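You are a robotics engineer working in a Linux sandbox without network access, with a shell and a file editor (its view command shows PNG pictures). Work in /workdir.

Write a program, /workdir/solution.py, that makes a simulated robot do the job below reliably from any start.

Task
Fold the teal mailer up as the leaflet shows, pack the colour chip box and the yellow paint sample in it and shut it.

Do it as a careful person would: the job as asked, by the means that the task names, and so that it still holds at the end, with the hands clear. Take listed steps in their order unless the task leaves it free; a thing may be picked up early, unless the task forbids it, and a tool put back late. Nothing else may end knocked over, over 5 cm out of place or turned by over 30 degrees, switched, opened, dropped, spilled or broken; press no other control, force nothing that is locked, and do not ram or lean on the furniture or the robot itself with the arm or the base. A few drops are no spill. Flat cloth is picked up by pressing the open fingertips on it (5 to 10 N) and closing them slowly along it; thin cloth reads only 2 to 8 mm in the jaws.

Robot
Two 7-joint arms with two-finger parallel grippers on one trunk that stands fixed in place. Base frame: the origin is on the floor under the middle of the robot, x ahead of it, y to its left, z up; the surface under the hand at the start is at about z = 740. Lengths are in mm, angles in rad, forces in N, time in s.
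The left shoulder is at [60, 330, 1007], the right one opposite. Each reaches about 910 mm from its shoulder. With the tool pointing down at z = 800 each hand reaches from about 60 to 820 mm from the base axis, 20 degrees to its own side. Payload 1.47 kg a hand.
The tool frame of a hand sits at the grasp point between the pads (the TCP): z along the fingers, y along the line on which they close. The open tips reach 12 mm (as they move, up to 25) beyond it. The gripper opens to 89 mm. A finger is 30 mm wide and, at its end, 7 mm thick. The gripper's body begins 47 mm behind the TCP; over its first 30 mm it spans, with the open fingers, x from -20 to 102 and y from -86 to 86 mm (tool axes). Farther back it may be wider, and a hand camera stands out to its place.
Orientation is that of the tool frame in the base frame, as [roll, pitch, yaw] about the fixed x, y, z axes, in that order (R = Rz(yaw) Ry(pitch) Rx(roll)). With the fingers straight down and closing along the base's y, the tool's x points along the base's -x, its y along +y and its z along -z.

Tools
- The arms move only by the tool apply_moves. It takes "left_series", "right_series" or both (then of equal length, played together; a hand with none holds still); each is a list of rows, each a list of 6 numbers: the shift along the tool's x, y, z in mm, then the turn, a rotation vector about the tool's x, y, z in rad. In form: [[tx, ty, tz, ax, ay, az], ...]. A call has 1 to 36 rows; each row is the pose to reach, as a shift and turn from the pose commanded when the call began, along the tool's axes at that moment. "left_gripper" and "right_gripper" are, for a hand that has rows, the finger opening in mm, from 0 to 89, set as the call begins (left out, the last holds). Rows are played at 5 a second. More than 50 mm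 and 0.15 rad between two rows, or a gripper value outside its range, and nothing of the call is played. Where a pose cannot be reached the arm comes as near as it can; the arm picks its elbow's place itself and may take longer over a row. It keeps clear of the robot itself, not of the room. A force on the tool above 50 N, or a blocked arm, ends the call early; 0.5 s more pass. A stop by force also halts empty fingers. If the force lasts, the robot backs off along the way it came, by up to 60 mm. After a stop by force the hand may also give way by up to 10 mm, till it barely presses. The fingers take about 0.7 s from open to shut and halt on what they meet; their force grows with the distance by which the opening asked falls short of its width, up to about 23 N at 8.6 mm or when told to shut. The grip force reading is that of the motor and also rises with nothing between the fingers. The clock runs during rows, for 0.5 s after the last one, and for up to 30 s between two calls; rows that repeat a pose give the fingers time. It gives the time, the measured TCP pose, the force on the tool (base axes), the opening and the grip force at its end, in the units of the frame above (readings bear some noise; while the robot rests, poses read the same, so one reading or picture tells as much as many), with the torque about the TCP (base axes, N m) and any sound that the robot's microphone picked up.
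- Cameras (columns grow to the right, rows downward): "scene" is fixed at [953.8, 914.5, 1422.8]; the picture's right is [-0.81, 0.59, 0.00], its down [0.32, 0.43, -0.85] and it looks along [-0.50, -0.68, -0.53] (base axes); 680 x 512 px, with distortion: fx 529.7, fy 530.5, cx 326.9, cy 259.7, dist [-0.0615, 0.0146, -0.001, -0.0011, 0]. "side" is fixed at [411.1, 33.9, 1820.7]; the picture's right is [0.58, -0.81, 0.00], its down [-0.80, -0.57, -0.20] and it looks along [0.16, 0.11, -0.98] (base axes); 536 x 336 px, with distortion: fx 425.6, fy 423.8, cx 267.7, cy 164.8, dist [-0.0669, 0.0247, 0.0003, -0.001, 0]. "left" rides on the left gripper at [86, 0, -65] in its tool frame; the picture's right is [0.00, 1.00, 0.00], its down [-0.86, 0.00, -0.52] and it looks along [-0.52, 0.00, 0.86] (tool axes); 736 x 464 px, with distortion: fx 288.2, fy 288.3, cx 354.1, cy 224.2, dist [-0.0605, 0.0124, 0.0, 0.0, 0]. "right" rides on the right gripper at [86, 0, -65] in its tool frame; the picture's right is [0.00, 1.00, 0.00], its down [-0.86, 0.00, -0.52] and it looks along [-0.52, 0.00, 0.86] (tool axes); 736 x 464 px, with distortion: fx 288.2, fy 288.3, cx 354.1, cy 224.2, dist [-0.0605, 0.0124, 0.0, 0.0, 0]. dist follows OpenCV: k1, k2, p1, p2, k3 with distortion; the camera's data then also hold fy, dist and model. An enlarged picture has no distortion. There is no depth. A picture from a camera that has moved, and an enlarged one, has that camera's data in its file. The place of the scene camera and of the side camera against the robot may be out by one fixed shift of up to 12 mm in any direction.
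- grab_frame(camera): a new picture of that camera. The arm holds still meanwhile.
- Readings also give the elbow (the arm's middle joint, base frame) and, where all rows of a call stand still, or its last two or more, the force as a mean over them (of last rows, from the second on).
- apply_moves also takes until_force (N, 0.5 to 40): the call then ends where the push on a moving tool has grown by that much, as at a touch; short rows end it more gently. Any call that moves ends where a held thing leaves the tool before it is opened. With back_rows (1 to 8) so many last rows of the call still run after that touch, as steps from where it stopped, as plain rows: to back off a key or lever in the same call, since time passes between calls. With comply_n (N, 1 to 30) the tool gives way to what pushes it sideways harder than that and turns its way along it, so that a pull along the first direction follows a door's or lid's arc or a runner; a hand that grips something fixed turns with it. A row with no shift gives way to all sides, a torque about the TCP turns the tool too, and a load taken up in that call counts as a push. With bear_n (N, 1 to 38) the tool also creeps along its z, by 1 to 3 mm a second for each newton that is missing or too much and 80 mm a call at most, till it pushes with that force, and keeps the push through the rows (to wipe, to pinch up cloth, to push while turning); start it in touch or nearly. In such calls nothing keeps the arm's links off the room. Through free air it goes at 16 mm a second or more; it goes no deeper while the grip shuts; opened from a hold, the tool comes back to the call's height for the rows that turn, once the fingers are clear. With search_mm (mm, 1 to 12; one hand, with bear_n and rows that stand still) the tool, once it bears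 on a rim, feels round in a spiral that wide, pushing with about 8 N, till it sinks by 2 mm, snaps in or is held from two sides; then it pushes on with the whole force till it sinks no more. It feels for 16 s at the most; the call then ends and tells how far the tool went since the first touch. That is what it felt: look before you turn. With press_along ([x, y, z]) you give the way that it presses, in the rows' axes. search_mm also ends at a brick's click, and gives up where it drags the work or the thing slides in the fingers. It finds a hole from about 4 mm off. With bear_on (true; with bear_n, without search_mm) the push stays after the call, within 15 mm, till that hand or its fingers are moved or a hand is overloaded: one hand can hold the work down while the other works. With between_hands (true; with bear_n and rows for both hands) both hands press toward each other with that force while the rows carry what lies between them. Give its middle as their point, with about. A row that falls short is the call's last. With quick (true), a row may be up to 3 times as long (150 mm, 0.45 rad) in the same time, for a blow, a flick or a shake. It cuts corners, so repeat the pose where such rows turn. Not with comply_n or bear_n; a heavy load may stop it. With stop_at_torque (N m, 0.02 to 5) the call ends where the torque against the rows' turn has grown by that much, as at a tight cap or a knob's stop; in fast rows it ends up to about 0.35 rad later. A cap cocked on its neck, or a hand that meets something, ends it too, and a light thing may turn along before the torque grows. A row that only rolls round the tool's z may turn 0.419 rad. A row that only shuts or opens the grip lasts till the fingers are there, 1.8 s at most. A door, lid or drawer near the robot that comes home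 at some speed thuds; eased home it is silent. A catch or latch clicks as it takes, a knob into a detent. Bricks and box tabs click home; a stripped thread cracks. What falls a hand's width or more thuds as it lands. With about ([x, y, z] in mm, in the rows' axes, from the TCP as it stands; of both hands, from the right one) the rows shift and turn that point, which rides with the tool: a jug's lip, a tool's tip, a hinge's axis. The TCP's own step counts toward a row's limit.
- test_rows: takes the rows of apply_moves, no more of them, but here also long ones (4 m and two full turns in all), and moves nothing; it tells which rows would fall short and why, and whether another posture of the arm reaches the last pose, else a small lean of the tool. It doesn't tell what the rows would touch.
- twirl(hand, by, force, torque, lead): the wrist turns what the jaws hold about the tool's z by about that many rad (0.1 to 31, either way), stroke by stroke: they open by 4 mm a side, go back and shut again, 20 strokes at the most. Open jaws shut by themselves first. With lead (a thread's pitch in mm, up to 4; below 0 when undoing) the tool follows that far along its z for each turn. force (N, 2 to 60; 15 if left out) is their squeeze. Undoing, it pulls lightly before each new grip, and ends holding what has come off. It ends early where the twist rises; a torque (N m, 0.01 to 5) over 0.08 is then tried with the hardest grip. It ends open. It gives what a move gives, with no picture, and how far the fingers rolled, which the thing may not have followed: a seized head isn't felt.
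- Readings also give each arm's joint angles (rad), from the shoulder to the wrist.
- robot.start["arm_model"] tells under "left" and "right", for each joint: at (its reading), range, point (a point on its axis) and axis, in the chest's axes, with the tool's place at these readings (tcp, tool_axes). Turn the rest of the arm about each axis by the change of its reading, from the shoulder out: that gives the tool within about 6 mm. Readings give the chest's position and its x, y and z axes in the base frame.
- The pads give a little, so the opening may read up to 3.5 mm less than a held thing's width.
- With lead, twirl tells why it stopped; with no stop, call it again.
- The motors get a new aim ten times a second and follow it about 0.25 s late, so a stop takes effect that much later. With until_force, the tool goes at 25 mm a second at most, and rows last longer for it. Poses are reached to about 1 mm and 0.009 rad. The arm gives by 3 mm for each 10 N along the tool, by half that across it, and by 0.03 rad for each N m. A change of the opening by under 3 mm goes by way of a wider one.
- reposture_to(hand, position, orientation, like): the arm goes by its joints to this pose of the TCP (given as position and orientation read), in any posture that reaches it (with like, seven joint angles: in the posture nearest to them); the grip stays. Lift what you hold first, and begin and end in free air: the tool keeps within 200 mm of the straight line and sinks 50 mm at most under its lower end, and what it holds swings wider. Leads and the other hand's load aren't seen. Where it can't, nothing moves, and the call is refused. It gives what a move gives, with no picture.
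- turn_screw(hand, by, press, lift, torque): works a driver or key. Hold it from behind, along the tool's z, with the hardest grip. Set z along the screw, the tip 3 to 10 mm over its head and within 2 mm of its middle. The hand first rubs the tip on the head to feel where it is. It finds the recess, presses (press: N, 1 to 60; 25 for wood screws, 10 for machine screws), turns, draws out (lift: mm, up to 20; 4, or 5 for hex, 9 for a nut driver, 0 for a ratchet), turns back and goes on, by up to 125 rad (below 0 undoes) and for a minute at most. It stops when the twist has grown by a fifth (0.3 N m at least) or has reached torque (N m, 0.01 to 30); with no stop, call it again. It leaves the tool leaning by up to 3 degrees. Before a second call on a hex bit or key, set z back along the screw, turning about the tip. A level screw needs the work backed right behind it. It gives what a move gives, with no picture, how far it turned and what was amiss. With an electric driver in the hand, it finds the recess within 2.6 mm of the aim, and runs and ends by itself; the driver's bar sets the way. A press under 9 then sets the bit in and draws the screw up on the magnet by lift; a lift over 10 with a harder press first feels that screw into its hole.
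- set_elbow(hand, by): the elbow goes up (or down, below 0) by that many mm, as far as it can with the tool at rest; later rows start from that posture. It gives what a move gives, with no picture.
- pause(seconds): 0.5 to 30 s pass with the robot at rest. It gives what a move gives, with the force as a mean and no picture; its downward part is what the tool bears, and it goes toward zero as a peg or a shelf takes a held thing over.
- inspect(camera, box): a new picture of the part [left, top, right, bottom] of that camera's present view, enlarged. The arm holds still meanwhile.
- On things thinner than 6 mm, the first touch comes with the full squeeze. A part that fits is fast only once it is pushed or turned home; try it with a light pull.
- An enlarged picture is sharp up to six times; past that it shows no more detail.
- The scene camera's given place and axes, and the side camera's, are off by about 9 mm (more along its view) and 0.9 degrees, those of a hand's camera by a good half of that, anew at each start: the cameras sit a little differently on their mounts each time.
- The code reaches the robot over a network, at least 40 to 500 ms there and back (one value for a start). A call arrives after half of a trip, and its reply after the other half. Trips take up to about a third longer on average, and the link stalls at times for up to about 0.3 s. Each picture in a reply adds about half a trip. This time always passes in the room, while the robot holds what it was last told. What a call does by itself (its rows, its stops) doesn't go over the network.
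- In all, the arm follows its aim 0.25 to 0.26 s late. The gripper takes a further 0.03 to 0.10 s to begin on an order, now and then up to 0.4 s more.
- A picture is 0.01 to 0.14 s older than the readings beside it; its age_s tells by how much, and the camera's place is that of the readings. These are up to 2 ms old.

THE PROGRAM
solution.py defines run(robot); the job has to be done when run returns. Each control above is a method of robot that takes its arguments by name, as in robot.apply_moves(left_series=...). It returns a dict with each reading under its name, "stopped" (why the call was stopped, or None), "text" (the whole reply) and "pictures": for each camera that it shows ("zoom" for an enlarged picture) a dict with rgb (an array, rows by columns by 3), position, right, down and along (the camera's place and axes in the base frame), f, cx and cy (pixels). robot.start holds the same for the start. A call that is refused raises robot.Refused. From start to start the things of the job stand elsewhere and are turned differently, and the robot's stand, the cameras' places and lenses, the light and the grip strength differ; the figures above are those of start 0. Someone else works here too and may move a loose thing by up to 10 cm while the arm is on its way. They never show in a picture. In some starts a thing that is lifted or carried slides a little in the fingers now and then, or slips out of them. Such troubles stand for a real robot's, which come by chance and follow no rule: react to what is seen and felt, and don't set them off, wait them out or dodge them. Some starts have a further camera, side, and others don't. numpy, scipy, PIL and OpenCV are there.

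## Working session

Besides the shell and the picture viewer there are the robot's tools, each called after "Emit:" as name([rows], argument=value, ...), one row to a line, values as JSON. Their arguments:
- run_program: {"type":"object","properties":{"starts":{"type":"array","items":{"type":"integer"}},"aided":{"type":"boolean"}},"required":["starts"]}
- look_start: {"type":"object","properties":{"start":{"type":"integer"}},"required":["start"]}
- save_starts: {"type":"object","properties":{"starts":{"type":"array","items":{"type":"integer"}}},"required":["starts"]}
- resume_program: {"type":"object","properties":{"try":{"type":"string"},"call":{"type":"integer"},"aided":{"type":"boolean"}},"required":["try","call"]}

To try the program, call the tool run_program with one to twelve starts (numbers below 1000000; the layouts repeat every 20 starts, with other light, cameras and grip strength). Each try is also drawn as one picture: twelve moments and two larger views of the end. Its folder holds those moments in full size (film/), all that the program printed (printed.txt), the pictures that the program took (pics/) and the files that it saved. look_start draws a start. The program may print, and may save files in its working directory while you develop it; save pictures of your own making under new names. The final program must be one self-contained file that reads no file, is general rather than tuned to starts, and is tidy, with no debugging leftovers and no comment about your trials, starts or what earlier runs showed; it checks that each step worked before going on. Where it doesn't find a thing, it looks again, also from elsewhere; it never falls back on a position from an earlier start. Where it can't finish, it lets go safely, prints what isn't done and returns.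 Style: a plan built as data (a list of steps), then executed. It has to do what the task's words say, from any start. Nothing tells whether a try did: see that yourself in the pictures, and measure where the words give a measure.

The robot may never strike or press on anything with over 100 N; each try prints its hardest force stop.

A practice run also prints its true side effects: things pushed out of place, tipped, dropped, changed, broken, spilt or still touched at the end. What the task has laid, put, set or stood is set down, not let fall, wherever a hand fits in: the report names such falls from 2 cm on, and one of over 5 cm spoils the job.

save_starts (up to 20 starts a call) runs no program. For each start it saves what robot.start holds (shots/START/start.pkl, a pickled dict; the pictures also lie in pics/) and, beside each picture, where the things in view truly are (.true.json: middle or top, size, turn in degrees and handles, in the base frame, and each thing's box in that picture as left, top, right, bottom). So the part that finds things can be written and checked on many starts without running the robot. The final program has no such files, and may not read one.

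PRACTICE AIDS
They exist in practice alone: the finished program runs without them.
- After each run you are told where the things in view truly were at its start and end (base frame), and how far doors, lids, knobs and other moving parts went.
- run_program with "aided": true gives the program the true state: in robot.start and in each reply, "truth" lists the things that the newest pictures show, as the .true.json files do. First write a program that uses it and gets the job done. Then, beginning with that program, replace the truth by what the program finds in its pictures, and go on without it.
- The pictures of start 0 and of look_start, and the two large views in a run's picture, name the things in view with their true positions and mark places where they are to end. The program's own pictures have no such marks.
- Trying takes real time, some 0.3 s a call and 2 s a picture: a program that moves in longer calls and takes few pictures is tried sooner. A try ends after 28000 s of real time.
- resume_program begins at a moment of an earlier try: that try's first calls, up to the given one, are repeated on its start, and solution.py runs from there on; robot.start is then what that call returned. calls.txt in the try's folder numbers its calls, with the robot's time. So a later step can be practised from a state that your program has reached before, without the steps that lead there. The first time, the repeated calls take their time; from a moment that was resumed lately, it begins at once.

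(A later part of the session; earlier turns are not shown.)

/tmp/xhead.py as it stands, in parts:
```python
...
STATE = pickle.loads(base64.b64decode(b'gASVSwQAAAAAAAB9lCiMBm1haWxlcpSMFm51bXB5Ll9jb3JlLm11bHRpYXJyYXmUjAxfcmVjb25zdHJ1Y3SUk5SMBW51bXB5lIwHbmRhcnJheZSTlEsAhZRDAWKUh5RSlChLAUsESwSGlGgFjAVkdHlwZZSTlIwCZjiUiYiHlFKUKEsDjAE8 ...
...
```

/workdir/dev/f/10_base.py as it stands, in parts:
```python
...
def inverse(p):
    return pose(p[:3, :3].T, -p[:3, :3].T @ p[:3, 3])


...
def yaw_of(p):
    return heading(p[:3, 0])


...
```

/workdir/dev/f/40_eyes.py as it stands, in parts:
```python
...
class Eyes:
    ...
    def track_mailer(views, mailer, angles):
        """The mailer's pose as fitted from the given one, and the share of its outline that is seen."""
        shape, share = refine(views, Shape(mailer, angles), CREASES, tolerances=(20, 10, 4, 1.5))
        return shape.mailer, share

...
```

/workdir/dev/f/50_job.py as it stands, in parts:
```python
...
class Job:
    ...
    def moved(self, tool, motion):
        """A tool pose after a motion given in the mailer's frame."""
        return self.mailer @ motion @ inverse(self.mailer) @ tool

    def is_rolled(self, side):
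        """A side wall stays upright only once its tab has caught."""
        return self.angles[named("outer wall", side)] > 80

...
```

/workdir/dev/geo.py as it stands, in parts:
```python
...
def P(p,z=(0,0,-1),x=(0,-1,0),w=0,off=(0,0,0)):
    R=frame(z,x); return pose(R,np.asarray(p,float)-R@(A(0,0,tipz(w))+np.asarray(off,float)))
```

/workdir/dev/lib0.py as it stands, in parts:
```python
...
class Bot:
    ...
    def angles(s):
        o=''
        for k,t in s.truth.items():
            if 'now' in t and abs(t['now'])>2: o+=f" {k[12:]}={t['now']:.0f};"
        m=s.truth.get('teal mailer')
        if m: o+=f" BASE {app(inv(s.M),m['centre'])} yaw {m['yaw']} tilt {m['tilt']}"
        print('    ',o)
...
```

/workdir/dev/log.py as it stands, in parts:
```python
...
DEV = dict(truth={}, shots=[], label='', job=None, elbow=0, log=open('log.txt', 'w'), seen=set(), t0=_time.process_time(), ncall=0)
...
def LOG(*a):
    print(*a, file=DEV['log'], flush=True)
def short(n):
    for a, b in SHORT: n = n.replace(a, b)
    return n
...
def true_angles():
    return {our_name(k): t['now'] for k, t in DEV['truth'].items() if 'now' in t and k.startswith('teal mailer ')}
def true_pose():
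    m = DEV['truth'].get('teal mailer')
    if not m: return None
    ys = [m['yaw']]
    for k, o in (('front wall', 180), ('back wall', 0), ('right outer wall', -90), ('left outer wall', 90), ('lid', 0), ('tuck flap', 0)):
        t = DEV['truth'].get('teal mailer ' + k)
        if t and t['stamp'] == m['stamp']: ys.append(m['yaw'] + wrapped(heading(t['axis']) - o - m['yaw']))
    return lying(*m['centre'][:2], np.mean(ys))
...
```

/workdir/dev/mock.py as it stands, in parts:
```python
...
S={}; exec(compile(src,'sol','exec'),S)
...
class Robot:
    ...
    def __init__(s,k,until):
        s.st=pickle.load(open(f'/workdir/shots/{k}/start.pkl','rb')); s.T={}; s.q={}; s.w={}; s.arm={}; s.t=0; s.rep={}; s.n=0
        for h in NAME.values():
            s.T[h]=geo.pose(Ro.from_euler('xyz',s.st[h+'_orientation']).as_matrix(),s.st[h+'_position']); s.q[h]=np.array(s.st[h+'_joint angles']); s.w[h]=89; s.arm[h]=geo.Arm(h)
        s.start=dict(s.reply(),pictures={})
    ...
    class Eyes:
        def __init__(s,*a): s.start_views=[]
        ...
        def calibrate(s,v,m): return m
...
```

```bash
cd /workdir; cat dev/f/60_steps.py
```

```text
# ---------------------------------------------------------- finding the things and making room

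def look_around(job):
    """Finds the flat blank, calibrates the hand cameras on it and finds the goods."""
    eyes = job.eyes
    views = list(eyes.start_views)
    for side in sorted(SIDES, key=lambda hand: abs(job.arms.at[hand][1, 3] - 40)):
        job.arms.reposture(side, OVERHEAD[side])
    job.arms.move({}, dict.fromkeys(SIDES, 0), dwell=2)
    views += [eyes.look(side) for side in SIDES]
    job.mailer = eyes.find_blank(views)
    job.stand_by(*SIDES)
    views += [eyes.look(side) for side in SIDES]
    job.mailer = eyes.calibrate(views, job.mailer)
    job.spot_goods(views)
    for good in GOODS:
        search_for(job, good)


def search_for(job, good):
    """Looks from other places for a good that has been lost sight of."""
    for x, y in ((480, 330), (480, -300), (620, 250), (620, -220), (500, 40)):
        if job.goods[good] is not None:
            return
        side = LEFT if y > 0 else RIGHT
        job.arms.fly_to(side, pose(axes((0.3, 0, -1), (1, 0, 0)), (x, y, 1010)), 0, height=1000)
        job.spot_goods([job.eyes.look(side), *job.eyes.fixed_views()])
        job.stand_by(side, height=1000)
    require(job.goods[good] is not None, f"the {good.name} is nowhere to be seen")


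def scooping(mailer, side, x, y, z, width=45):
    """The open hand astride the front wall, with the inner edge of its outer pad at (x, y, z)."""
    c, s = cos_sin(6)
    return mailer @ tool_pose((x, y, z), (0, s, -c), (-side, 0, 0), width, (0, -side * width / 2))


def scoop_choice(mailer):
    """How far a hand must stretch to lift the front wall, which hand it is and where it lifts."""
    front = -mailer[:2, 1]
    sides = SIDES if front[0] > 0.8 else [LEFT if front[1] > 0 else RIGHT]
    return min((stretch(side, scooping(mailer, side, x, -114, 0)), side, x) for side in sides for x in (-28, 28))


def push_needed(mailer):
    """How far the blank has to be pushed by its front edge until that edge is within reach."""
    for distance in range(0, 200, 20):
        if scoop_choice(shifted(mailer, distance * mailer[:3, 1]))[0] <= REACH - 15 * (distance > 0):
            return distance
    raise Trouble("the front wall is out of reach")


def route_to_workplace(mailer):
    """Poses through which the blank slides, turning where its circle is clear of the leaflet."""
    yaws = np.linspace(yaw_of(mailer), yaw_of(mailer) + wrapped(90 - yaw_of(mailer)), 30)
    turning = [shifted(lying(*TURNING_PLACE, yaw), -turned((0, 0, 1), yaw)[:3, :3] @ MIDDLE) for yaw in yaws]
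    return [mailer] + turning + [WORKPLACE]


def at_workplace(job):
    return np.less(gap(job.mailer, WORKPLACE), (25, 0.2)).all()


def in_the_way(job, point):
    """Whether a good that lies here would be met by the sliding blank or by the working hands."""
    x, y, _ = transform(inverse(WORKPLACE), point)
    if (abs(x) < 300 and abs(y) < 170) or (abs(x) < 375 and abs(y + 8) < 65):
        return True
    if at_workplace(job) and job.angles["front wall"] > 45:
        return False
    pushed = shifted(job.mailer, push_needed(job.mailer) * job.mailer[:3, 1])
    route = in_rows({0: [job.mailer] + route_to_workplace(pushed)}, 25, 0.2)[0]
    fingers = transform(job.mailer, (0, -130, 0))
    return (np.linalg.norm((point - fingers)[:2]) < 115
            or min(distance_from_blank(transform(inverse(p), point)) for p in route) < 52)


def goods_in_the_way(job):
    return [good for good, place in job.goods.items() if place is None or in_the_way(job, place[:3, 3])]


def nearer_hand(place):
    return LEFT if place[1, 3] > WORKPLACE[1, 3] else RIGHT


def gripping(side, good, place, pitch):
    """The pose that takes a good across its width, the hand leaning toward its camera by pitch."""
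    outward = place[:3, 3] - SHOULDER[side]
    camera = place[:3, 0] * np.sign(place[:3, 0] @ outward)
    c, s = cos_sin(pitch)
    along = c * vec(*DOWN) - s * camera
    # For a far good the hand leans back toward the shoulder instead.
    excess = max(0, np.linalg.norm(outward[:2]) - REACH + 10)
    along[:2] += unit(outward[:2]) * min(excess / WRIST, 0.4)
    return tool_pose(raised(place, good.grip_z)[:3, 3], along, camera, good.width)


def pick_up(job, good, pitch):
    """Takes a good, looking at it anew on the way down; returns the hand that holds it."""
    arms, side = job.arms, nearer_hand(job.goods[good])
    for height in (100, 45, 45, 45):
        believed = job.goods[good]
        arms.fly_to(side, raised(gripping(side, good, believed, pitch), height), good.width + 28, 790 + height)
        job.goods[good] = job.eyes.find_good(good, [job.eyes.look(side)], believed)
        require(job.goods[good] is not None, f"the {good.name} is not where it was")
        if height < 100 and np.linalg.norm((job.goods[good] - believed)[:2, 3]) < 12:
            break
    grasp = gripping(side, good, job.goods[good], pitch)
    job.goods[good] = None
    arms.go(side, raised(grasp, good.height + 4))
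    require(not arms.touch(side, grasp, 6), f"a finger came down on the {good.name}")
    arms.take(side, good.name, good.width)
    return side


def set_down(job, side, good, goal, spare):
    """Lowers a good until it stands, opens the fingers by the spare width and draws them out."""
    arms = job.arms
    arms.go(side, raised(goal, 8), step=15, until_force=12)
    require(arms.touch(side, raised(goal, -6), 2), f"there is nothing under the {good.name}")
    require(arms.at[side][2, 3] < goal[2, 3] + 9, f"the {good.name} does not go all the way down")
    arms.let_go(side, good.width + spare)
    arms.go(side, raised(goal, 40))


def park(job, good, taken):
    """Moves a good to the nearest place beside the work that is not taken."""
    side = nearer_hand(job.goods[good])
    others = [p[:3, 3] for other, p in job.goods.items() if other is not good and p is not None]
    start = job.goods[good][:3, 3]
    spots = [vec(x, 40 + side * y, TABLE_Z) for x in range(520, 671, 25) for y in range(320, 411, 15)]
    spots.sort(key=lambda spot: np.linalg.norm(spot - start) + abs(spot[0] - 560) / 2)
    margins = vec(15, 0, 0), vec(-15, 0, 0), vec(0, -side * 15, 0)
    spot = next((spot for spot in spots if all(np.linalg.norm(spot - other) > 110 for other in others)
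                 and not any(taken(spot + margin) for margin in margins)), None)
    require(spot is not None, f"there is no room for the {good.name}")
    side = pick_up(job, good, 0)
    place = lying(spot[0], spot[1], 0)
    goal = gripping(side, good, place, 0)
    passes_close = any(np.linalg.norm(other - p) < 100 for other in others
                       for p in np.linspace(job.arms.tip(side), spot, 10))
    lift = 30 if passes_close else 14
    job.arms.fly_to(side, raised(goal, lift), height=goal[2, 3] + lift)
    set_down(job, side, good, goal, 25)
    job.goods[good] = place
    job.stand_by(side, height=860)


def make_room(job):
    for good in GOODS:
        search_for(job, good)
    for good in goods_in_the_way(job):
        park(job, good, partial(in_the_way, job))


def push_nearer(job):
    """Pushes the blank toward the robot with both fingertips on its front edge."""
    arms, width = job.arms, 80
    c, s = cos_sin(24)

    def pushing(y, z):
        return job.tool((0, y, z), (0, -s, -c), (0, -1, 0), width, (-PAD, 0))

    side = min(SIDES, key=lambda hand: stretch(hand, pushing(-118, 0)))
    distance = push_needed(job.mailer)
    arms.fly_to(side, pushing(-118, 12), width, height=880)
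    require(arms.touch(side, pushing(-118, -4)), "there is no table beside the front edge")
    z = job.local(arms.tip(side, (-PAD, 0)))[2] - 1.2
    arms.go(side, pushing(-118, z), pushing(distance - 109, z), step=8)
    job.mailer = shifted(job.mailer, distance * job.mailer[:3, 1])
    arms.go(side, pushing(-116, z), pushing(-116, 60))
    job.stand_by(side, height=880)


# ---------------------------------------------------------------------- the front and back wall

def scoop_front_wall(job, side, x):
    """Presses the rubber pad on the card's edge and takes the edge along, which leaves the wall ajar."""
    arms, at = job.arms, partial(scooping, job.mailer, side, x)
    arms.go(side, at(-115, 7))
    require(arms.touch(side, at(-115, -5)), "there is no table beside the front edge")
    table = job.local(arms.tip(side, (0, -side * 22.5)))[2]
    require(table < 4, "the finger came down on something beside the front edge")
    # An arm that pushes toward its own shoulder gives way upward, so it aims that much lower.
    lower = 1.3 + 2.4 * max(0, -job.mailer[:2, 1] @ unit(to_wrist(side, at(-115, 0))))

    def on_arc(angle, squeeze):
        c, s = cos_sin(angle)
        radius = FRONT_WALL - squeeze * (1 - 0.4 * s)
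        return at(-WALL_Y - radius * c, table + radius * s - lower * c)

    def push():
        return -job.mailer[:3, 1] @ arms.force(side)

    squeeze = 6
    arms.go(side, on_arc(0, 0), on_arc(0, squeeze), dwell=3)
    for _ in range(2):
        if push() < 7:
            squeeze += min(4, 8 - push())
            arms.go(side, on_arc(0, squeeze), dwell=3)
    require(push() > 5, "the pad does not get hold of the front edge")
    arms.go(side, *(on_arc(angle, squeeze) for angle in range(3, 67, 3)))
    require(push() > 2, "the pad slipped off the front edge")
    arms.go(side, *(on_arc(angle, squeeze) for angle in (58, 50, 42, 36)), on_arc(32, 0), on_arc(32, -10),
            at(-112, 25), at(-112, 10))


def raise_front_wall(job, side, x):
    """One hand holds the floor down; the other gets a pad under the front wall and pinches it."""
    arms, at = job.arms, partial(scooping, job.mailer, side, x)
    lean = job.mailer[:2, :2].T @ (0, -side)
    lean = unit((lean[0], max(lean[1], 0.55)))
    holding = job.tool((x, 34, BOARD), (*-lean, -1), (*-lean, 1), offset=(-PAD, 0))
    arms.fly({-side: raised(holding, 110), side: at(-115, 100)}, {-side: 0, side: 45}, height=865)
    arms.fly({-side: raised(holding, 12), side: at(-115, 70)})
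    arms.hold_down(-side, holding, 25)
    job.confirm(side)
    if job.angles["front wall"] < 18:
        scoop_front_wall(job, side, x)
    else:
        arms.go(side, at(-115, 12))

    def under(angle, lower, width=45):
        c, s = cos_sin(angle)
        return at(-WALL_Y - 56 * c, 56 * s - lower, width)

    arms.go(side, *(under(angle, 14) for angle in np.linspace(np.clip(job.angles["front wall"] - 15, 25, 57), 57, 5)))
    arms.go(side, *(under(angle, lower, 20) for angle, lower in
                    ((57, 14), (57, 14), (66, 16), (75, 19), (84, 22), (90, 25))), grip=20)
    arms.take(side, "front wall", BOARD, pinching_front_wall(job, side, x, 90))
    arms.go(-side, backed(raised(arms.aim[-side], 15), 110))
    job.stand_by(-side, height=880)


def pinching_front_wall(job, side, x, angle):
    c, s = cos_sin(angle)
    return job.tool((x, -WALL_Y - 31 * c, BOARD / 2 + 31 * s), (0, c, -s), (-side, 0, 0))


def carry_mailer(job, side, route):
    """Slides the mailer over the table by the wall that the hand pinches."""
    grasp = inverse(job.mailer) @ job.arms.aim[side]
    for first in range(0, len(route), 8):
        job.arms.go(side, *(p @ grasp for p in route[first:first + 8]), step=20, turn=0.11)
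        job.mailer = route[first:first + 8][-1]
        job.arms.raise_elbow(side)


def fold_front_wall(job):
    """Raises the front wall, slides the blank to the workplace by it and creases it to stand."""
    arms = job.arms
    _, side, x = scoop_choice(job.mailer)
    raise_front_wall(job, side, x)
    carry_mailer(job, side, [WORKPLACE] if at_workplace(job) else route_to_workplace(job.mailer))
    job.angles["front wall"] = 90
    job.confirm(-side)
    pinching = partial(pinching_front_wall, job, side, x)
    for angles in np.linspace(94, 142, 12).reshape(3, 4):
        arms.go(side, *map(pinching, angles))
        arms.raise_elbow(side)
    for depth in (6, 12, 16, 19):
        arms.go(side, raised(pinching(142), -depth), step=3, dwell=2)
        if arms.force(side)[2] > 21:
            break
    arms.go(side, *map(pinching, np.linspace(142, 88, 9)), dwell=1)
    job.angles["front wall"] = 83
    arms.let_go(side, 30)
    arms.go(side, raised(arms.aim[side], 60))
    job.stand_by(side, height=900)


def fold_back_wall(job):
    """Lifts the lid by its overhanging end, lays it over and presses the back wall's crease."""
    arms, side = job.arms, LEFT

    def behind(angle, along, lean, clearance=1.5, width=60):
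        """The outer finger on the outside of the wall and lid, which stand at the angle."""
        c, s = cos_sin(angle)
        c_lean, s_lean = cos_sin(lean)
        tip = (side * 25, WALL_Y + along * c + clearance * s, BOARD / 2 + along * s - clearance * c)
        return job.tool(tip, (0, -s_lean, -c_lean), (-side, 0, 0), width, (0, side * width / 2))

    holding = job.tool((-side * 172, 0, BOARD), (side * 0.25, 0, -1), (-side, 0, 0), 60, (PAD, 0))
    arms.fly_to(-side, raised(holding, 12), 60, height=880)
    arms.hold_down(-side, holding, 24)
    job.confirm(side)
    first = np.clip(job.angles["back wall"] - 20, 0, 60)
    arms.fly_to(side, behind(first, 232, 30, -58), 60, height=900 + 2.5 * first)
    arms.go(side, behind(first, 232, 30, 21), behind(first, 196, 30, 21), step=15)
    arms.go(side, *(behind(angle, 196 - min(angle, 60) / 6, np.interp(angle, (0, 90, 135), (30, 22, 45)))
                    for angle in np.linspace(first, 135, 24)))
    arms.go(side, behind(135, 165, 52), behind(135, 135, 55, 6), step=15)
    arms.go(side, behind(135, 125, 50, 8, 0), grip=0, dwell=2)
    root = behind(138, 48, 40, 7, 0)
    arms.go(side, behind(136, 70, 45, 8, 0), root, step=15)
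    for depth in (8, 14, 20, 25):
        arms.go(side, shifted(root, job.mailer[:3, :3] @ (0, -0.3 * depth, -depth)), step=3, dwell=2)
        if arms.force(side)[2] > 22:
            break
    job.angles["back wall"] = 87
    arms.go(side, root, behind(125, 70, 50, 9, 0), behind(110, 90, 55, 9, 0), behind(90, 110, 55, 12, 0),
            behind(70, 130, 45, 30, 0), step=20)
    arms.go(side, behind(70, 150, 15, 45, 0), job.sidelong(side, 230, 130, 200, 10))
    arms.go(-side, raised(arms.aim[-side], 10), raised(arms.aim[-side], 80))
    job.stand_by(*SIDES, height=880)


# ------------------------------------------------------------------------ the ears and side walls

def pinching_corner(job, side, angle):
    """The hand takes the front wall near its own end, leaning out of the other hand's way."""
    c, s = cos_sin(angle)
    c_lean, s_lean = cos_sin(25)
    up_the_wall = vec(0, -c, s)
    tip = vec(side * 38, -WALL_Y, BOARD / 2) + 30 * up_the_wall
    return job.tool(tip, -(c_lean * up_the_wall + vec(side * s_lean, 0, 0)), (side, 0, 0))


def hold_front_wall(job, side):
    arms = job.arms
    pinching = pinching_corner(job, side, np.clip(job.angles["front wall"], 80, 90))
    arms.fly_to(side, backed(pinching, 60), 40, height=880)
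    require(not arms.go(side, pinching, until_force=6), "a finger came down on the front wall")
    arms.take(side, "front wall", BOARD)
    arms.go(side, pinching_corner(job, side, 90))
    job.angles["front wall"] = 90
    if np.greater(gap(job.mailer, WORKPLACE), (12, 0.07)).any():
        carry_mailer(job, side, [WORKPLACE])
    job.confirm(-side)


def release_front_wall(job, side):
    job.arms.let_go(side, 30)
    job.arms.go(side, backed(pinching_corner(job, side, 90), 70))


def sweep_flap(job, side, end, hinge, z, lean, over):
    """With shut fingers, folds an upright flap round its hinge to the over angle and lets it go.

    The flap is at the back (end +1) or at the front (end -1), and points outward along X.
    """
    def at(dx, dy, dz=0):
        return job.sidelong(side, hinge[0] + BOARD + dx, end * (hinge[1] + dy + PAD), z + dz, lean)

    def folded_to(angle):
        c, s = cos_sin(angle)
        return at(36 * c, -36 * s - 31.5)

    round_the_hinge = ((36, 2), (35, -10), (29, -25), (17, -38), (8, -52), (1, -60), (-8, -63))
    job.arms.go(side, at(75, 24, 25), at(36, 24), step=30)
    job.arms.go(side, *(at(*p) for p in round_the_hinge), *map(folded_to, np.linspace(120, over, 6)),
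                step=12, dwell=1)
    job.arms.go(side, *map(folded_to, np.linspace(over, 105, 5)), at(45, -63), at(75, -63, 25), step=20)


def fold_ears(job, side):
    hold_front_wall(job, -side)
    square_back_wall(job, side)
    sweep_flap(job, side, 1, (79.7, 54), 20, 55, 165)
    sweep_flap(job, side, -1, (79.7, 51.5), 20, 55, 165)
    job.arms.go(side, *(job.sidelong(side, x, 0, z, 55) for x, z in ((120, 22), (68, 22), (120, 22), (165, 60))),
                step=15)
    job.angles.update({named("front ear", side): 86, named("back ear", side): 86, "front wall": 84, "back wall": 75})
    release_front_wall(job, -side)
    job.stand_by(*SIDES, height=880)


def square_back_wall(job, side):
    """Pushes the back wall upright by the lid's wing, or its ear would catch the side wall."""
    if job.angles["back wall"] >= 83:
        return
    job.arms.go(side, *(job.sidelong(side, x, 105, 95, 55) for x in (165, 102)), step=30)
    job.arms.go(side, *(job.sidelong(side, x, y, 95, 55) for x, y in ((102, 52), (102, 80), (165, 80))), step=12)
    job.angles["back wall"] = 85


def roll_side_wall(job, side):
    """Raises a side wall and rolls it over the ears, between the two fingers, into its slot."""
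    arms = job.arms

    def forming(x, z, lean, width=54):
        """The open hand with the inner edge of its inner pad at (x, z)."""
        return job.sidelong(side, x, -8, z, lean, width, (0, side * width / 2))

    def tilted(angle):
        return job.moved(holding, turned((0, -side, 0), angle, vec(-side * (SIDE_X + 1.5), 0, 0)))

    hold_front_wall(job, -side)
    holding = arms.aim[-side]
    square_back_wall(job, side)
    # The holding hand tips the mailer, so that the other gets a finger under the flap.
    arms.go(side, forming(235, 75, 55), grip=54)
    arms.go(-side, *map(tilted, np.linspace(2, 20, 6)))
    arms.go(side, forming(215, 58, 55), forming(172, 58, 55), step=20)
    arms.go(-side, *map(tilted, np.linspace(18, 0, 8)))
    way = []
    for angle in range(37, 87, 7):
        c, s = cos_sin(angle)
        way.append(forming(SIDE_X + 102 * c, BOARD / 2 + 102 * s, np.interp(angle, (55, 90), (55, 45))))
    arms.go(side, *way)
    job.angles[named("outer wall", side)] = 84
    job.confirm(side)
    way = []
    for angle in range(10, 91, 10):
        c, s = cos_sin(angle)
        share = angle / 90
        radius = 45 - 7 * share
        way.append(forming(86 - 10 * share - radius * s, 60 + 1.5 * share + radius * c, 45 - 20 * share))
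    arms.go(side, *way)
    for angle, lean in ((105, 20), (120, 15), (132, 10), (143, 6)):
        c, s = cos_sin(angle)
        x, z = 76 - 38 * s + 1.5 * c, 60 + 38 * c + 1.5 * s
        width = (89 - x) / cos_sin(lean)[0]
        arms.go(side, forming(x, z, lean, width), grip=width, dwell=1)
    arms.go(side, forming(54, 20, 3, 34), forming(55, 8, 0, 34), grip=34, step=5, dwell=1)
    for x, width in ((75, 24), (78, 16), (79.5, 0)):
        arms.go(side, forming(x, 8, 0, 0), grip=width, dwell=2)
    arms.feel(side, "rolled wall", 3 * BOARD)
    arms.let_go(side, 30)
    arms.go(side, raised(arms.aim[side], 80))
    seat_side_wall(job, side)
    job.angles.update({named(part, side): 90 for part in (*EARS, *SIDE_WALL)})
    job.angles.update({"front wall": 89, "back wall": 86})
    release_front_wall(job, -side)
    job.stand_by(*SIDES, height=880)


def seat_side_wall(job, side):
    """Presses on top of the rolled wall, so that its tab clicks home."""
    def pressing(z):
        return job.tool((side * 80, -8, z), (-side * 0.2, 0.2, -1), (0, -1, 0))

    job.arms.go(side, pressing(75), grip=0, dwell=2)
    for z in (62, 58, 55, 52):
        job.arms.go(side, pressing(z), step=4, dwell=1)
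        if job.arms.force(side)[2] > 14:
            break
    job.arms.go(side, pressing(100))


# -------------------------------------------------------------------------------------- packing

PACKING_PITCH = 10      # keeps the hand off the upright lid


def reaching_in(job, width, x, z, y=4):
    c, s = cos_sin(PACKING_PITCH)
    return job.tool((x, y, z), (0, s, -c), (0, -1, 0), width)


def pack(job, good):
    arms = job.arms
    search_for(job, good)
    if job.is_packed(good):
        return
    side = nearer_hand(job.goods[good])
    if stretch(side, gripping(side, good, job.goods[good], PACKING_PITCH)) > REACH - 15:
        park(job, good, lambda spot: False)
    side = pick_up(job, good, PACKING_PITCH)
    inside = partial(reaching_in, job, good.width)
    low, high = good.grip_z + BOARD, good.grip_z + 72
    beside = inside(side * 190, good.grip_z + 14, y=-10)
    arms.fly_to(side, beside, height=beside[2, 3])
    arms.go(side, inside(side * 170, high, y=-10), inside(good.set_x, high, y=-10), inside(good.set_x, high))
    arms.feel(side, good.name, good.width)
    job.confirm(-side)
    set_down(job, side, good, inside(good.set_x, low), 7)
    arms.go(side, inside(0, 85, y=-5), inside(side * 150, 130, y=-15))
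    job.stand_by(side)


def push_sample_aside(job):
    """Pushes the sample to the left end of the box, which leaves room for the fingers beside it."""
    arms, inside = job.arms, partial(reaching_in, job, 0)
    start = max(job.local(job.goods[SAMPLE][:3, 3])[0] - SAMPLE.width / 2 - 22, -48)
    arms.go(LEFT, inside(150, 130, -15), inside(start, 85, -5), inside(start, 30))
    require(not arms.touch(LEFT, inside(start, 9), 4), f"the fingers came down on the {SAMPLE.name}")
    arms.go(LEFT, inside(16, 9), inside(10, 9), step=10)
    arms.go(LEFT, inside(0, 85, -5), inside(150, 130, -15))
    job.goods[SAMPLE] = job.mailer @ lying(43, 4, 90)
    job.stand_by(LEFT)


# -------------------------------------------------------------------------------------- the lid

LID_HINGE = vec(54.5, 60)       # its Y and Z once the side walls hold the back wall


def pinching_tuck(job, side, lid, tuck, down=0):
    """The hand takes the tuck flap from above; lid and tuck are the angles of their creases."""
    c_lean, s_lean = cos_sin(22)
    up_the_wall, up_the_lid, up_the_flap = (vec(0, *cos_sin(86 + a)) for a in (0, lid, lid + tuck))
    crease = vec(side * 15, WALL_Y, BOARD / 2) + HEIGHT * up_the_wall + (LID - down) * up_the_lid
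    along = -(c_lean * up_the_flap + vec(side * s_lean, 0, 0))
    return job.tool(crease + 14 * up_the_flap, along, (side, 0, 0))


def hold_tuck(job, side):
    arms = job.arms
    pinching = pinching_tuck(job, side, job.angles["back wall"] + job.angles["lid"] - 86, job.angles["tuck flap"])
    arms.fly_to(side, backed(pinching, 70), 60, height=1000)
    arms.go(side, pinching, step=20)
    arms.take(side, "tuck flap", BOARD)
    arms.go(side, pinching_tuck(job, side, 4, 0, down=2))
    job.angles.update({"back wall": 87, "lid": 3, "tuck flap": 0})


def fold_wing(job, side):
    hold_tuck(job, -side)
    job.confirm(side)
    sweep_flap(job, side, 1, (71.7, 55.6), 112, 62, 167)
    job.angles[named("wing", side)] = 93
    job.arms.let_go(-side, 40)
    job.arms.go(-side, backed(pinching_tuck(job, -side, 4, 0), 70))
    job.stand_by(side)
    job.stand_by(-side, height=1000)


def hold_rim(job, side):
    """Presses the shut fingers on the front wall's rim."""
    arms = job.arms
    arms.go(side, job.sidelong(side, 160, -54, 110, 55), *(job.sidelong(side, 56, -54, z, 55) for z in (80, 72)))
    require(arms.touch(side, job.sidelong(side, 56, -54, 55, 55), 3), "the front wall is not under the hand")
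    arms.go(side, raised(arms.aim[side], -4), step=2, dwell=1)
    job.confirm(-side)


def release_rim(job, side):
    job.arms.go(side, raised(job.arms.aim[side], 10), job.sidelong(side, 150, -54, 100, 55))


def fold_tuck(job):
    """Creases the tuck flap only a little past square, since its spring is to hold the lid shut."""
    arms, side = job.arms, LEFT
    hold_rim(job, -side)
    hold_tuck(job, side)
    arms.go(side, *(pinching_tuck(job, side, 4 - 42 * u, 105 * u) for u in np.linspace(0, 1, 12)), dwell=1)
    arms.go(side, *(pinching_tuck(job, side, 38 * (u * u - 1), 105 - 53 * u) for u in np.linspace(0, 1, 7)),
            dwell=1)
    job.angles.update({"lid": -11, "tuck flap": 55})
    arms.let_go(side, 22)
    arms.go(side, backed(pinching_tuck(job, side, 0, 52), 50))
    release_rim(job, -side)
    job.stand_by(-side)
    job.stand_by(side, height=1000)


def lid_opening(job):
    return 180 - job.angles["back wall"] - job.angles["lid"]


def on_lid(opening, along):
    """Y and Z of a point on the outside of the lid, which stands open by an angle."""
    c, s = cos_sin(opening)
    return LID_HINGE + along * vec(-c, s) + BOARD / 2 * vec(s, c)


def on_tuck(opening, tuck, along):
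    c, s = cos_sin(opening)
    c_flap, s_flap = cos_sin(opening - tuck)
    return LID_HINGE + LID * vec(-c, s) + along * vec(-c_flap, s_flap) + BOARD / 2 * vec(s_flap, c_flap)


def shut_lid(job):
    """One finger pushes the lid down while the other bends the tuck flap in behind the front wall."""
    arms, side, width = job.arms, LEFT, 48

    def pushing(point, lean, opened=width):
        c, s = cos_sin(lean)
        return job.tool((0, *point), (0, -s, -c), (side, 0, 0), opened, (0, -side * opened / 2))

    def forming(opening, tuck):
        front = on_tuck(opening, tuck, 34)
        back = min((on_lid(opening, along) for along in np.arange(20, 98, 0.25)),
                   key=lambda point: abs(np.linalg.norm(point - front) - width))
        return pushing(back, np.degrees(np.arctan2(front[1] - back[1], back[0] - front[0])))

    def backing(x, y, z):
        return job.tool((-side * x, y, z), (side * 0.56, -0.56, -0.61), (-side, -1, 0), offset=(PAD, -side * 5))

    first = np.clip(lid_opening(job) + 14, 58, 125)
    hold_rim(job, -side)
    arms.fly_to(side, raised(pushing(on_lid(first, 88), 30, 72), 75), 72, height=1000)
    arms.go(side, *(pushing(on_lid(opening, 88), 30, 72) for opening in np.linspace(first, 58, 11)))
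    arms.go(side, pushing(on_lid(56, 82), 28), grip=width, dwell=1)
    arms.go(side, forming(54, 56), forming(48, 62), step=6)
    # From here on the mailer is pushed backward, so the other hand stands behind it.
    release_rim(job, -side)
    arms.go(-side, job.sidelong(-side, 170, 60, 100, 55))
    arms.fly_to(-side, backing(130, 100, 70))
    arms.go(-side, backing(30, 85, 50), backing(0, 70, 42), backing(0, 54, 42), step=20)
    for opening, tuck in ((42, 75), (38, 92), (36, 110), (30, 108), (24, 104)):
        arms.go(side, forming(opening, tuck), step=4, dwell=1)
    for opening, lean in ((18, -16), (12, -9), (6, -2), (0, 6), (-7, 12)):
        arms.go(side, pushing(on_lid(opening, 53), lean), step=4, turn=0.05, dwell=1)
    job.angles.update({"back wall": 90, "lid": 87, "tuck flap": 88})
    arms.move({side: [raised(arms.aim[side], 60)], -side: [backing(50, 104, 82)]}, step=15)
    arms.go(-side, backing(150, 104, 100))
    job.stand_by(*SIDES, height=880)
```

```bash
cd /workdir; cat dev/build.sh dev/log.py dev/aid.py dev/mock.py dev/x.sh dev/l.sh dev/stop.py
```

```text
#!/bin/bash
# usage: build.sh [addon files in dev/]  -> solution.py
cd /workdir
cat dev/f/[1-7]*.py > solution.py
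for a in "$@"; do cat dev/$a.py >> solution.py; done
python3 -m py_compile solution.py && wc -l solution.py


# ---- DEV: logging, dumps -------------------------------------------------------------------
import pickle, time as _time
DEV = dict(truth={}, shots=[], label='', job=None, elbow=0, log=open('log.txt', 'w'), seen=set(), t0=_time.process_time(), ncall=0)
SHORT = (('outer wall', 'h1'), ('wall top', 'h2'), ('inner wall', 'h3'), ('front ear', 'fe'), ('back ear', 'be'), ('front wall', 'FW'), ('back wall', 'BW'), ('tuck flap', 'tuck'), ('left ', 'L'), ('right ', 'R'))
def LOG(*a):
    print(*a, file=DEV['log'], flush=True)
def short(n):
    for a, b in SHORT: n = n.replace(a, b)
    return n
def our_name(n):
    n = n[12:].replace('lid wing', 'wing')
    return n.replace('left', '@').replace('right', 'left').replace('@', 'right')
def true_angles():
    return {our_name(k): t['now'] for k, t in DEV['truth'].items() if 'now' in t and k.startswith('teal mailer ')}
def true_pose():
    m = DEV['truth'].get('teal mailer')
    if not m: return None
    ys = [m['yaw']]
    for k, o in (('front wall', 180), ('back wall', 0), ('right outer wall', -90), ('left outer wall', 90), ('lid', 0), ('tuck flap', 0)):
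        t = DEV['truth'].get('teal mailer ' + k)
        if t and t['stamp'] == m['stamp']: ys.append(m['yaw'] + wrapped(heading(t['axis']) - o - m['yaw']))
    return lying(*m['centre'][:2], np.mean(ys))
def true_good(g):
    t = DEV['truth'].get(g.name)
    return t and lying(*t['centre'][:2], t['yaw'], t['foot_top_z'][0])
def xy(p):
    return 'None' if p is None else f"({p[0,3]:.1f},{p[1,3]:.1f},{yaw_of(p):.1f})"
def angs(a):
    return ' '.join(f"{short(k)}={v:.0f}" for k, v in a.items() if abs(v) > 3.5)
_note = Arms.note
def note(self, reply):
    _note(self, reply)
    tr = reply.get('truth')
    if tr:
        for t in (tr['things'] if isinstance(tr, dict) else tr):
            DEV['truth'][t['name']] = dict(t, stamp=DEV.get('moves', 0))
    for ln in reply.get('text', '').split('\n'):
        if ln.startswith('heard') or ('out of reach' in ln and not ln.endswith('row 1')) or (ln.startswith('stopped') and 'changed by as much' not in ln): LOG('   !', DEV['ncall'], ln[:170])
    if 'right_elbow' in reply: DEV['elbow'] = min(DEV['elbow'], reply['right_elbow'][1])
    return reply
Arms.note = note
_call = Arms.call
def call(self, control, **a):
    DEV['ncall'] += 1
    if control not in ('grab_frame', 'inspect'): DEV['moves'] = DEV.get('moves', 0) + 1
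    before = self.reading
    r = _call(self, control, **a)
    job = DEV['job']
    if control == 'set_elbow':
        LOG('   elbow', a['hand'], np.round(before[a['hand'] + '_elbow']), np.round(r[a['hand'] + '_elbow']), r['stopped'] or '')
    if control == 'apply_moves' and job is not None and job.mailer is not None:
        o = ''
        for s in SIDES:
            if HAND[s] + '_series' in a or np.linalg.norm(self.force(s)) > 2.5:
                o += f" {HAND[s][0].upper()}{np.round(job.local(self.tip(s)), 1).tolist()} F{np.round(job.mailer[:3, :3].T @ self.force(s), 1).tolist()} w{self.width(s)} q6={self.joints(s)[5]:.1f}"
        import sys
        f = sys._getframe(1); names = []
        while f and f.f_code.co_name != 'carry_out':
            if f.f_code.co_name not in ('move', 'go', 'call', 'fly_to'): names.append(f.f_code.co_name)
            f = f.f_back
        LOG(f"  {DEV['ncall']} {'<'.join(names[:2])}{o} E{r['right_elbow'][1]:.0f}")
    if control == 'grab_frame':
        DEV['shots'].append(dict(label=DEV['label'], camera=a['camera'], picture=r['pictures'][a['camera']], moves=DEV['moves'] if 'moves' in DEV else 0,
                                 at=dict(self.at), width={s: self.width(s) for s in SIDES}, truth=dict(DEV['truth']), ncall=DEV['ncall'],
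                                 mailer=None if job is None else job.mailer, angles=None if job is None else dict(job.angles)))
    return r
Arms.call = call
_fly = Arms.fly
def fly(self, goals, *a, **k):
    n = DEV['ncall']; _fly(self, goals, *a, **k)
    LOG('   fly err', [np.round(self.at[s][:3, 3] - g[:3, 3], 1).tolist() for s, g in goals.items()])
_init = Job.__init__
def init(self, robot):
    _init(self, robot); DEV['job'] = self
    DEV['start'] = dict(pictures=robot.start['pictures'], at=dict(self.arms.at), truth=dict(DEV['truth']))
Job.__init__ = init
_stock = take_stock
def take_stock(job, step):
    _stock(job, step)
    o = f"== {step.goal} call {DEV['ncall']} t={job.arms.reading['time_s']:.0f} cpu={_time.process_time() - DEV['t0']:.0f} E{DEV['elbow']:.0f} clicks {job.arms.clicks} M{xy(job.mailer)} {angs(job.angles)} | " + ' '.join(xy(p) for p in job.goods.values())
    LOG(o); DEV['elbow'] = 0
    if DEV['truth']: LOG(f"   true M{xy(true_pose())} {angs(true_angles())} | " + ' '.join(xy(true_good(g)) for g in GOODS))
    with open(f"state_{DEV['ncall']}.pkl", 'wb') as f: pickle.dump(dict(mailer=job.mailer, angles=job.angles, goods={g.name: p for g, p in job.goods.items()}, eyes=getattr(job.eyes, 'correction', None), goal=step.goal), f)
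_carry = carry_out
def carry_out(job, step):
    DEV['label'] = step.goal
    if DEV.get('stop') and step.goal.startswith(DEV['stop']): return False
    return _carry(job, step)
_print = print
def print(*a, **k):
    if 'file' not in k: _print(*a, file=DEV['log'], flush=True)
    _print(*a, **k)
_run = run
def run(robot):
    try:
        _run(robot)
    finally:
        with open('shots.pkl', 'wb') as f: pickle.dump(dict(start=DEV.get('start'), shots=DEV['shots']), f)


# ---- DEV: truth in place of vision ---------------------------------------------------------
def _unused(): pass
class Eyes:
    def __init__(self, arms, pictures):
        self.arms = arms; self.start_views = []
    def look(self, side):
        self.arms.call('grab_frame', camera=HAND[side])
    def fixed_views(self):
        self.arms.call('grab_frame', camera='scene'); return []
    def find_blank(self, views): return true_pose()
    def calibrate(self, views, m=None): return true_pose()
    def find_good(self, good, views, near=None): return true_good(good)
    def measure_mailer(self, views, mailer, angles, changed):
        self.fixed_views()
        fresh = {our_name(k): t['now'] for k, t in DEV['truth'].items() if 'now' in t and t['stamp'] == DEV['moves']}
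        return true_pose(), {**angles, **fresh}
import sys, pickle, json, glob, numpy as np, os
sys.path.insert(0,'/workdir/dev'); os.chdir('/tmp')
import geo
from scipy.spatial.transform import Rotation as Ro
src=''.join(open(f).read() for f in sorted(glob.glob('/workdir/dev/f/[1-7]*.py')))
S={}; exec(compile(src,'sol','exec'),S)
NAME={1:'left',-1:'right'}
def caller():
    f=sys._getframe(2); n=[]
    while f and f.f_code.co_name!='carry_out':
        if f.f_code.co_name not in('move','go','call','fly_to'): n.append(f.f_code.co_name+':%d'%f.f_lineno)
        f=f.f_back
    return n
class Robot:
    class Refused(Exception): pass
    def __init__(s,k,until):
        s.st=pickle.load(open(f'/workdir/shots/{k}/start.pkl','rb')); s.T={}; s.q={}; s.w={}; s.arm={}; s.t=0; s.rep={}; s.n=0
        for h in NAME.values():
            s.T[h]=geo.pose(Ro.from_euler('xyz',s.st[h+'_orientation']).as_matrix(),s.st[h+'_position']); s.q[h]=np.array(s.st[h+'_joint angles']); s.w[h]=89; s.arm[h]=geo.Arm(h)
        s.start=dict(s.reply(),pictures={})
    def reply(s,stopped=None):
        r=dict(stopped=stopped,text='',time_s=s.t)
        for h in NAME.values():
            r[h+'_position']=s.T[h][:3,3].tolist(); r[h+'_orientation']=Ro.from_matrix(s.T[h][:3,:3]).as_euler('xyz').tolist(); r[h+'_force']=[0,0,0]
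            r[h+'_gripper_width']=s.w[h]; r[h+'_joint angles']=s.q[h].tolist(); r[h+'_elbow']=s.arm[h].fk(s.q[h])[1][3].tolist()
        return r
    def warn(s,kind,val,info):
        k=(kind,'<'.join(s.who[:2]))
        if k not in s.rep or val<s.rep[k][0]: s.rep[k]=(round(val,1),info)
    def reposture_to(s,hand,position,orientation,like):
        s.who=caller(); s.T[hand]=geo.pose(Ro.from_euler('xyz',orientation).as_matrix(),position); s.q[hand],e=s.arm[hand].ik(s.T[hand],like,80)
        if e>3e-3: s.warn('repost',-e*300,'')
        return s.reply()
    def set_elbow(s,hand,by):
        T=s.T[hand]; q=s.q[hand].copy(); A=s.arm[hand]
        for i in range(60):
            G,P,X=A.fk(q); J=np.vstack([np.cross(X,G[:3,3]-P).T/300,X.T]); n=np.linalg.svd(J)[2][-1]
            g=np.array([np.cross(X[k],P[3]-P[k])[2] if k<3 else 0 for k in range(7)])@n
            if abs(g)<3: break
            q,e=A.ik(T,q+n*np.sign(g)*min(.08,abs(g)/300))
        s.q[hand]=q; return s.reply()
    def old(s,hand,by):
        T=s.T[hand]; q=s.q[hand].copy()
        for i in range(25):
            q2=q.copy(); q2[2]*=0.85; q2,e=s.arm[hand].ik(T,q2)
            if e<1e-3 and s.arm[hand].fk(q2)[1][3][2]>=s.arm[hand].fk(q)[1][3][2]-.01: q=q2
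        s.q[hand]=q; return s.reply()
    def apply_moves(s,**a):
        s.who=caller(); s.n+=1; T0=dict(s.T); N=None
        for h in NAME.values():
            if h+'_gripper' in a: assert 0<=a[h+'_gripper']<=89 and h+'_series' in a; s.w[h]=a[h+'_gripper']
            if h+'_series' in a: assert N in(None,len(a[h+'_series'])); N=len(a[h+'_series'])
        assert 1<=N<=36; s.t+=N/5+.8
        for i in range(N):
            for h in NAME.values():
                if h+'_series' not in a: continue
                r=np.array(a[h+'_series'][i]); T=T0[h]@geo.pose(Ro.from_rotvec(r[3:]).as_matrix(),r[:3]); d,an=geo.dist(s.T[h],T); assert d<=50 and an<=.15,(d,an,s.who)
                s.T[h]=T; s.q[h],e=s.arm[h].ik(T,s.q[h],12)
                if e>3e-3: s.warn('reach '+h,-e*300,np.round(s.q[h],1).tolist())
                P=s.arm[h].fk(s.q[h])[1]
                if h=='right' and min(P[3][1],P[5][1])<-410: s.warn('wall',min(P[3][1],P[5][1]),'elbow' if P[3][1]<P[5][1] else 'wrist')
            if i%3==0 or i==N-1:
                if np.linalg.norm(s.T['left'][:3,3]-s.T['right'][:3,3])<300:
                    d=geo.hand_hand(*[geo.hand_at(s.T[h],s.w[h]) for h in NAME.values()])
                    if d[0]<7: s.warn('hands',d[0],d[1:])
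                job=S['JOB']
                if CHECK and job.mailer is not None and any(w.startswith(('fly','stand')) for w in s.who):
                    ang={k.replace('left','@').replace('right','left').replace('@','right').replace('wing','lid wing'):v for k,v in job.angles.items()}
                    for h in NAME.values():
                        if h+'_series' in a and s.T[h][2,3]<1080:
                            for k,v in geo.clear(geo.inv(job.mailer)@s.T[h],s.w[h],ang,6).items(): s.warn('clear '+h+' '+k,float(v.split(':')[0]),v)
        if os.environ.get('Q'): print(s.who[:2],[(h[0],np.round(s.q[h],1).tolist(),np.round(s.arm[h].fk(s.q[h])[1][3]).tolist()) for h in NAME.values() if h+'_series' in a])
        return s.reply('touch' if 'until_force' in a else None)
def trial(k,until):
    T={}
    for f in glob.glob(f'/workdir/shots/{k}/pics/*.true.json'):
        for t in json.load(open(f))['things']: T[t['name']]=t
    P=lambda n:S['lying'](*T[n]['centre'][:2],T[n]['yaw'])
    class Eyes:
        def __init__(s,*a): s.start_views=[]
        def look(s,side): pass
        def fixed_views(s): return []
        def find_blank(s,v): return P('teal mailer')
        def calibrate(s,v,m): return m
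        def find_good(s,g,v,near=None): return near if near is not None else P(g.name)
        def measure_mailer(s,v,m,a,c): return m,a
    S['Eyes']=Eyes; S['require']=lambda *a:None
    r=Robot(k,until); job=S['JOB']=S['Job'](r); did=[]
    for st in S['PLAN']:
        if until and st.goal.startswith(until): break
        t=r.t; ok=S['carry_out'](job,st)
        if r.t>t: did.append(st.goal[:14]+('' if ok else ' FAILED'))
        if st.goal.startswith('find'): info=f"way {[g.name[:3] for g in S['goods_in_the_way'](job)]} push {S['push_needed'](job.mailer)} scoop {np.round(S['scoop_choice'](job.mailer)).tolist()}"
        if st.goal.startswith('move'): info+=f" parked {[np.round(p[:2,3]).tolist() for p in job.goods.values()]}"
    print(k,f'{r.t:.0f}s {r.n} calls',info,[d for d in did if 'FAILED' in d])
    for kk,v in r.rep.items(): print('    ',kk,v)
if __name__=='__main__':
    until=sys.argv[1] if sys.argv[1]!='-' else None; CHECK=not until
    for k in sys.argv[2:]: trial(int(k),until)
#!/bin/bash
# x.sh STATE.pkl [addons] <<EOF  (body of def exp(job): ...)  -> solution.py for resume_program
cd /workdir; st=$1; shift
python3 - "$st" > /tmp/xhead.py <<'P'
import sys,pickle,base64
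print("\nimport base64\nSTATE = pickle.loads(base64.b64decode(%r))" % base64.b64encode(open(sys.argv[1],'rb').read()))
print('''
def go_on(job, goal):
    for step in PLAN[[s.goal.startswith(goal) for s in PLAN].index(True):]:
        if not carry_out(job, step): print("Not done:", step.goal); return
def tr(job, *names):
    job.arms.call('grab_frame', camera='scene'); a = true_angles()
    print(DEV['ncall'], xy(true_pose()), angs({k: v for k, v in a.items() if not names or k in names}), *[f"{HAND[s][0]}{np.round(job.local(job.arms.tip(s)), 1).tolist()}F{np.round(job.mailer[:3, :3].T @ job.arms.force(s), 1).tolist()}w{job.arms.width(s)}" for s in SIDES])
def _run(robot):
    robot.start.setdefault('pictures', {})
    job = Job(robot); job.mailer = STATE['mailer']; job.angles = STATE['angles']; job.goods = {g: STATE['goods'][g.name] for g in GOODS}
    if STATE.get('eyes') is not None: job.eyes.correction = STATE['eyes']
    exp(job)
def exp(job):
    arms = job.arms''')
P
cat /tmp/xhead.py > dev/xx.py; sed 's/^/    /' >> dev/xx.py
dev/build.sh "$@" xx
#!/bin/bash
# l.sh RUN [from to]  : show log
d=/workdir/runs/$1; [ -d $d ] || d=$(ls -d /workdir/runs/$1* | tail -1)
if [ -z "$2" ]; then grep -E '^(==|   true|   !|Try|Giv|Not|The)' $d/log.txt | sed 's/\.0\b//g; s/, /,/g' | cut -c1-210
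else awk -v a=$2 -v b=$3 '{ if ($1 ~ /^[0-9]+$/) n=$1; if (n>=a && n<=b) print }' $d/log.txt | sed 's/\.0\b//g; s/, /,/g' | cut -c1-180; fi
DEV['stop'] = 'fold up the back'
```

```bash
cd /workdir; python3 - <<'E'
s=open('dev/log.py').read()
s=s.replace("eyes=getattr(job.eyes, 'correction', None)","eyes=dict(getattr(job.eyes, 'corrections', {}))")
s=s.replace("_carry = carry_out\n","""_refine = refine
def refine(*a, **k):
    r = _refine(*a, **k); DEV['share'] = r[1]; return r
def perr(p):
    t = true_pose()
    if t is None: return ''
    d = inverse(t) @ p
    return f"err({d[0,3]:.1f},{d[1,3]:.1f},{yaw_of(d):.1f})"
_track = Eyes.track_mailer
def track(views, mailer, angles):
    t = _time.process_time(); seen, share = _track(views, mailer, angles)
    d = inverse(mailer) @ seen
    import sys
    LOG(f"   ? {DEV['ncall']} {sys._getframe(2).f_code.co_name} {views[0].camera} share {share:.2f} moved({d[0,3]:.1f},{d[1,3]:.1f},{yaw_of(d):.1f}) seen {perr(seen)} believed {perr(mailer)} cpu {_time.process_time() - t:.1f}")
    return (mailer, 1) if DEV.get('trust') else (seen, share)
Eyes.track_mailer = staticmethod(track)
_measure = Eyes.measure_mailer
def measure(views, *a):
    t = _time.process_time()
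    try:
        r = _measure(views, *a)
    except Trouble:
        LOG(f"   ! {DEV['ncall']} measure failed, share {DEV['share']:.2f}"); raise
    ta = true_angles()
    LOG(f"   m share {DEV['share']:.2f} {perr(r.mailer)} cpu {_time.process_time() - t:.1f} " + ' '.join(f"{short(k)}{v - ta[k]:+.0f}" for k, v in r.angles.items() if k in ta and abs(v - ta[k]) > 5))
    return r
Eyes.measure_mailer = staticmethod(measure)
_carry = carry_out
""")
open('dev/log.py','w').write(s)
s=open('dev/x.sh').read()
s=s.replace("if STATE.get('eyes') is not None: job.eyes.correction = STATE['eyes']","job.eyes.corrections.update(STATE.get('eyes') or {}); job.eyes.calibrated = True\n    job.eyes.start_views = [type('V', (), dict(camera=c))() for c in job.eyes.corrections]")
open('dev/x.sh','w').write(s)
s=open('dev/mock.py').read()
s=s.replace("def __init__(s,*a): s.start_views=[]","def __init__(s,*a): s.start_views=[]; s.calibrated=False")
s=s.replace("def calibrate(s,v,m): return m","def calibrate(s,v,m): s.calibrated=True; return m\n        def track_mailer(s,v,m,a): return m,1")
s=s.replace("return near if near is not None else P(g.name)","return None if S['JOB'].goods[g] is not None and v and False else (S['JOB'].goods[g] if S['JOB'].goods[g] is not None else (P(g.name) if not S['JOB'].is_rolled(1) else S['JOB'].mailer@S['lying'](g.set_x,4,90,z=3)))")
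open('dev/mock.py','w').write(s)
s=open('dev/l.sh').read()
s=s.replace("   true|   !|","   true|   !|   \\?|   m |")
open('dev/l.sh','w').write(s)
open('dev/trust.py','w').write("DEV['trust'] = True\n")
E
cat dev/l.sh; time python3 dev/mock.py - 0 6 11
```

```text
#!/bin/bash
# l.sh RUN [from to]  : show log
d=/workdir/runs/$1; [ -d $d ] || d=$(ls -d /workdir/runs/$1* | tail -1)
if [ -z "$2" ]; then grep -E '^(==|   true|   !|   \?|   m |Try|Giv|Not|The)' $d/log.txt | sed 's/\.0\b//g; s/, /,/g' | cut -c1-210
else awk -v a=$2 -v b=$3 '{ if ($1 ~ /^[0-9]+$/) n=$1; if (n>=a && n<=b) print }' $d/log.txt | sed 's/\.0\b//g; s/, /,/g' | cut -c1-180; fi
0 590s 289 calls way ['yel', 'col'] push 0 scoop [438.0, 1.0, 28.0] parked [[570.0, 435.0], [645.0, -280.0]] []
6 569s 278 calls way ['yel'] push 0 scoop [425.0, -1.0, -28.0] parked [[645.0, 360.0], [704.0, -349.0]] []
     ('wall', 'roll_side_wall:1208') (np.float64(-415.1), 'elbow')
     ('wall', 'roll_side_wall:1210') (np.float64(-414.2), 'elbow')
11 588s 288 calls way ['yel'] push 0 scoop [699.0, 1.0, 28.0] parked [[645.0, 360.0], [758.0, -391.0]] []
real	1m41.535s
user	1m41.413s
sys	0m0.176s
```

```bash
cd /workdir; dev/build.sh log trust
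```

```text
1619 solution.py
```

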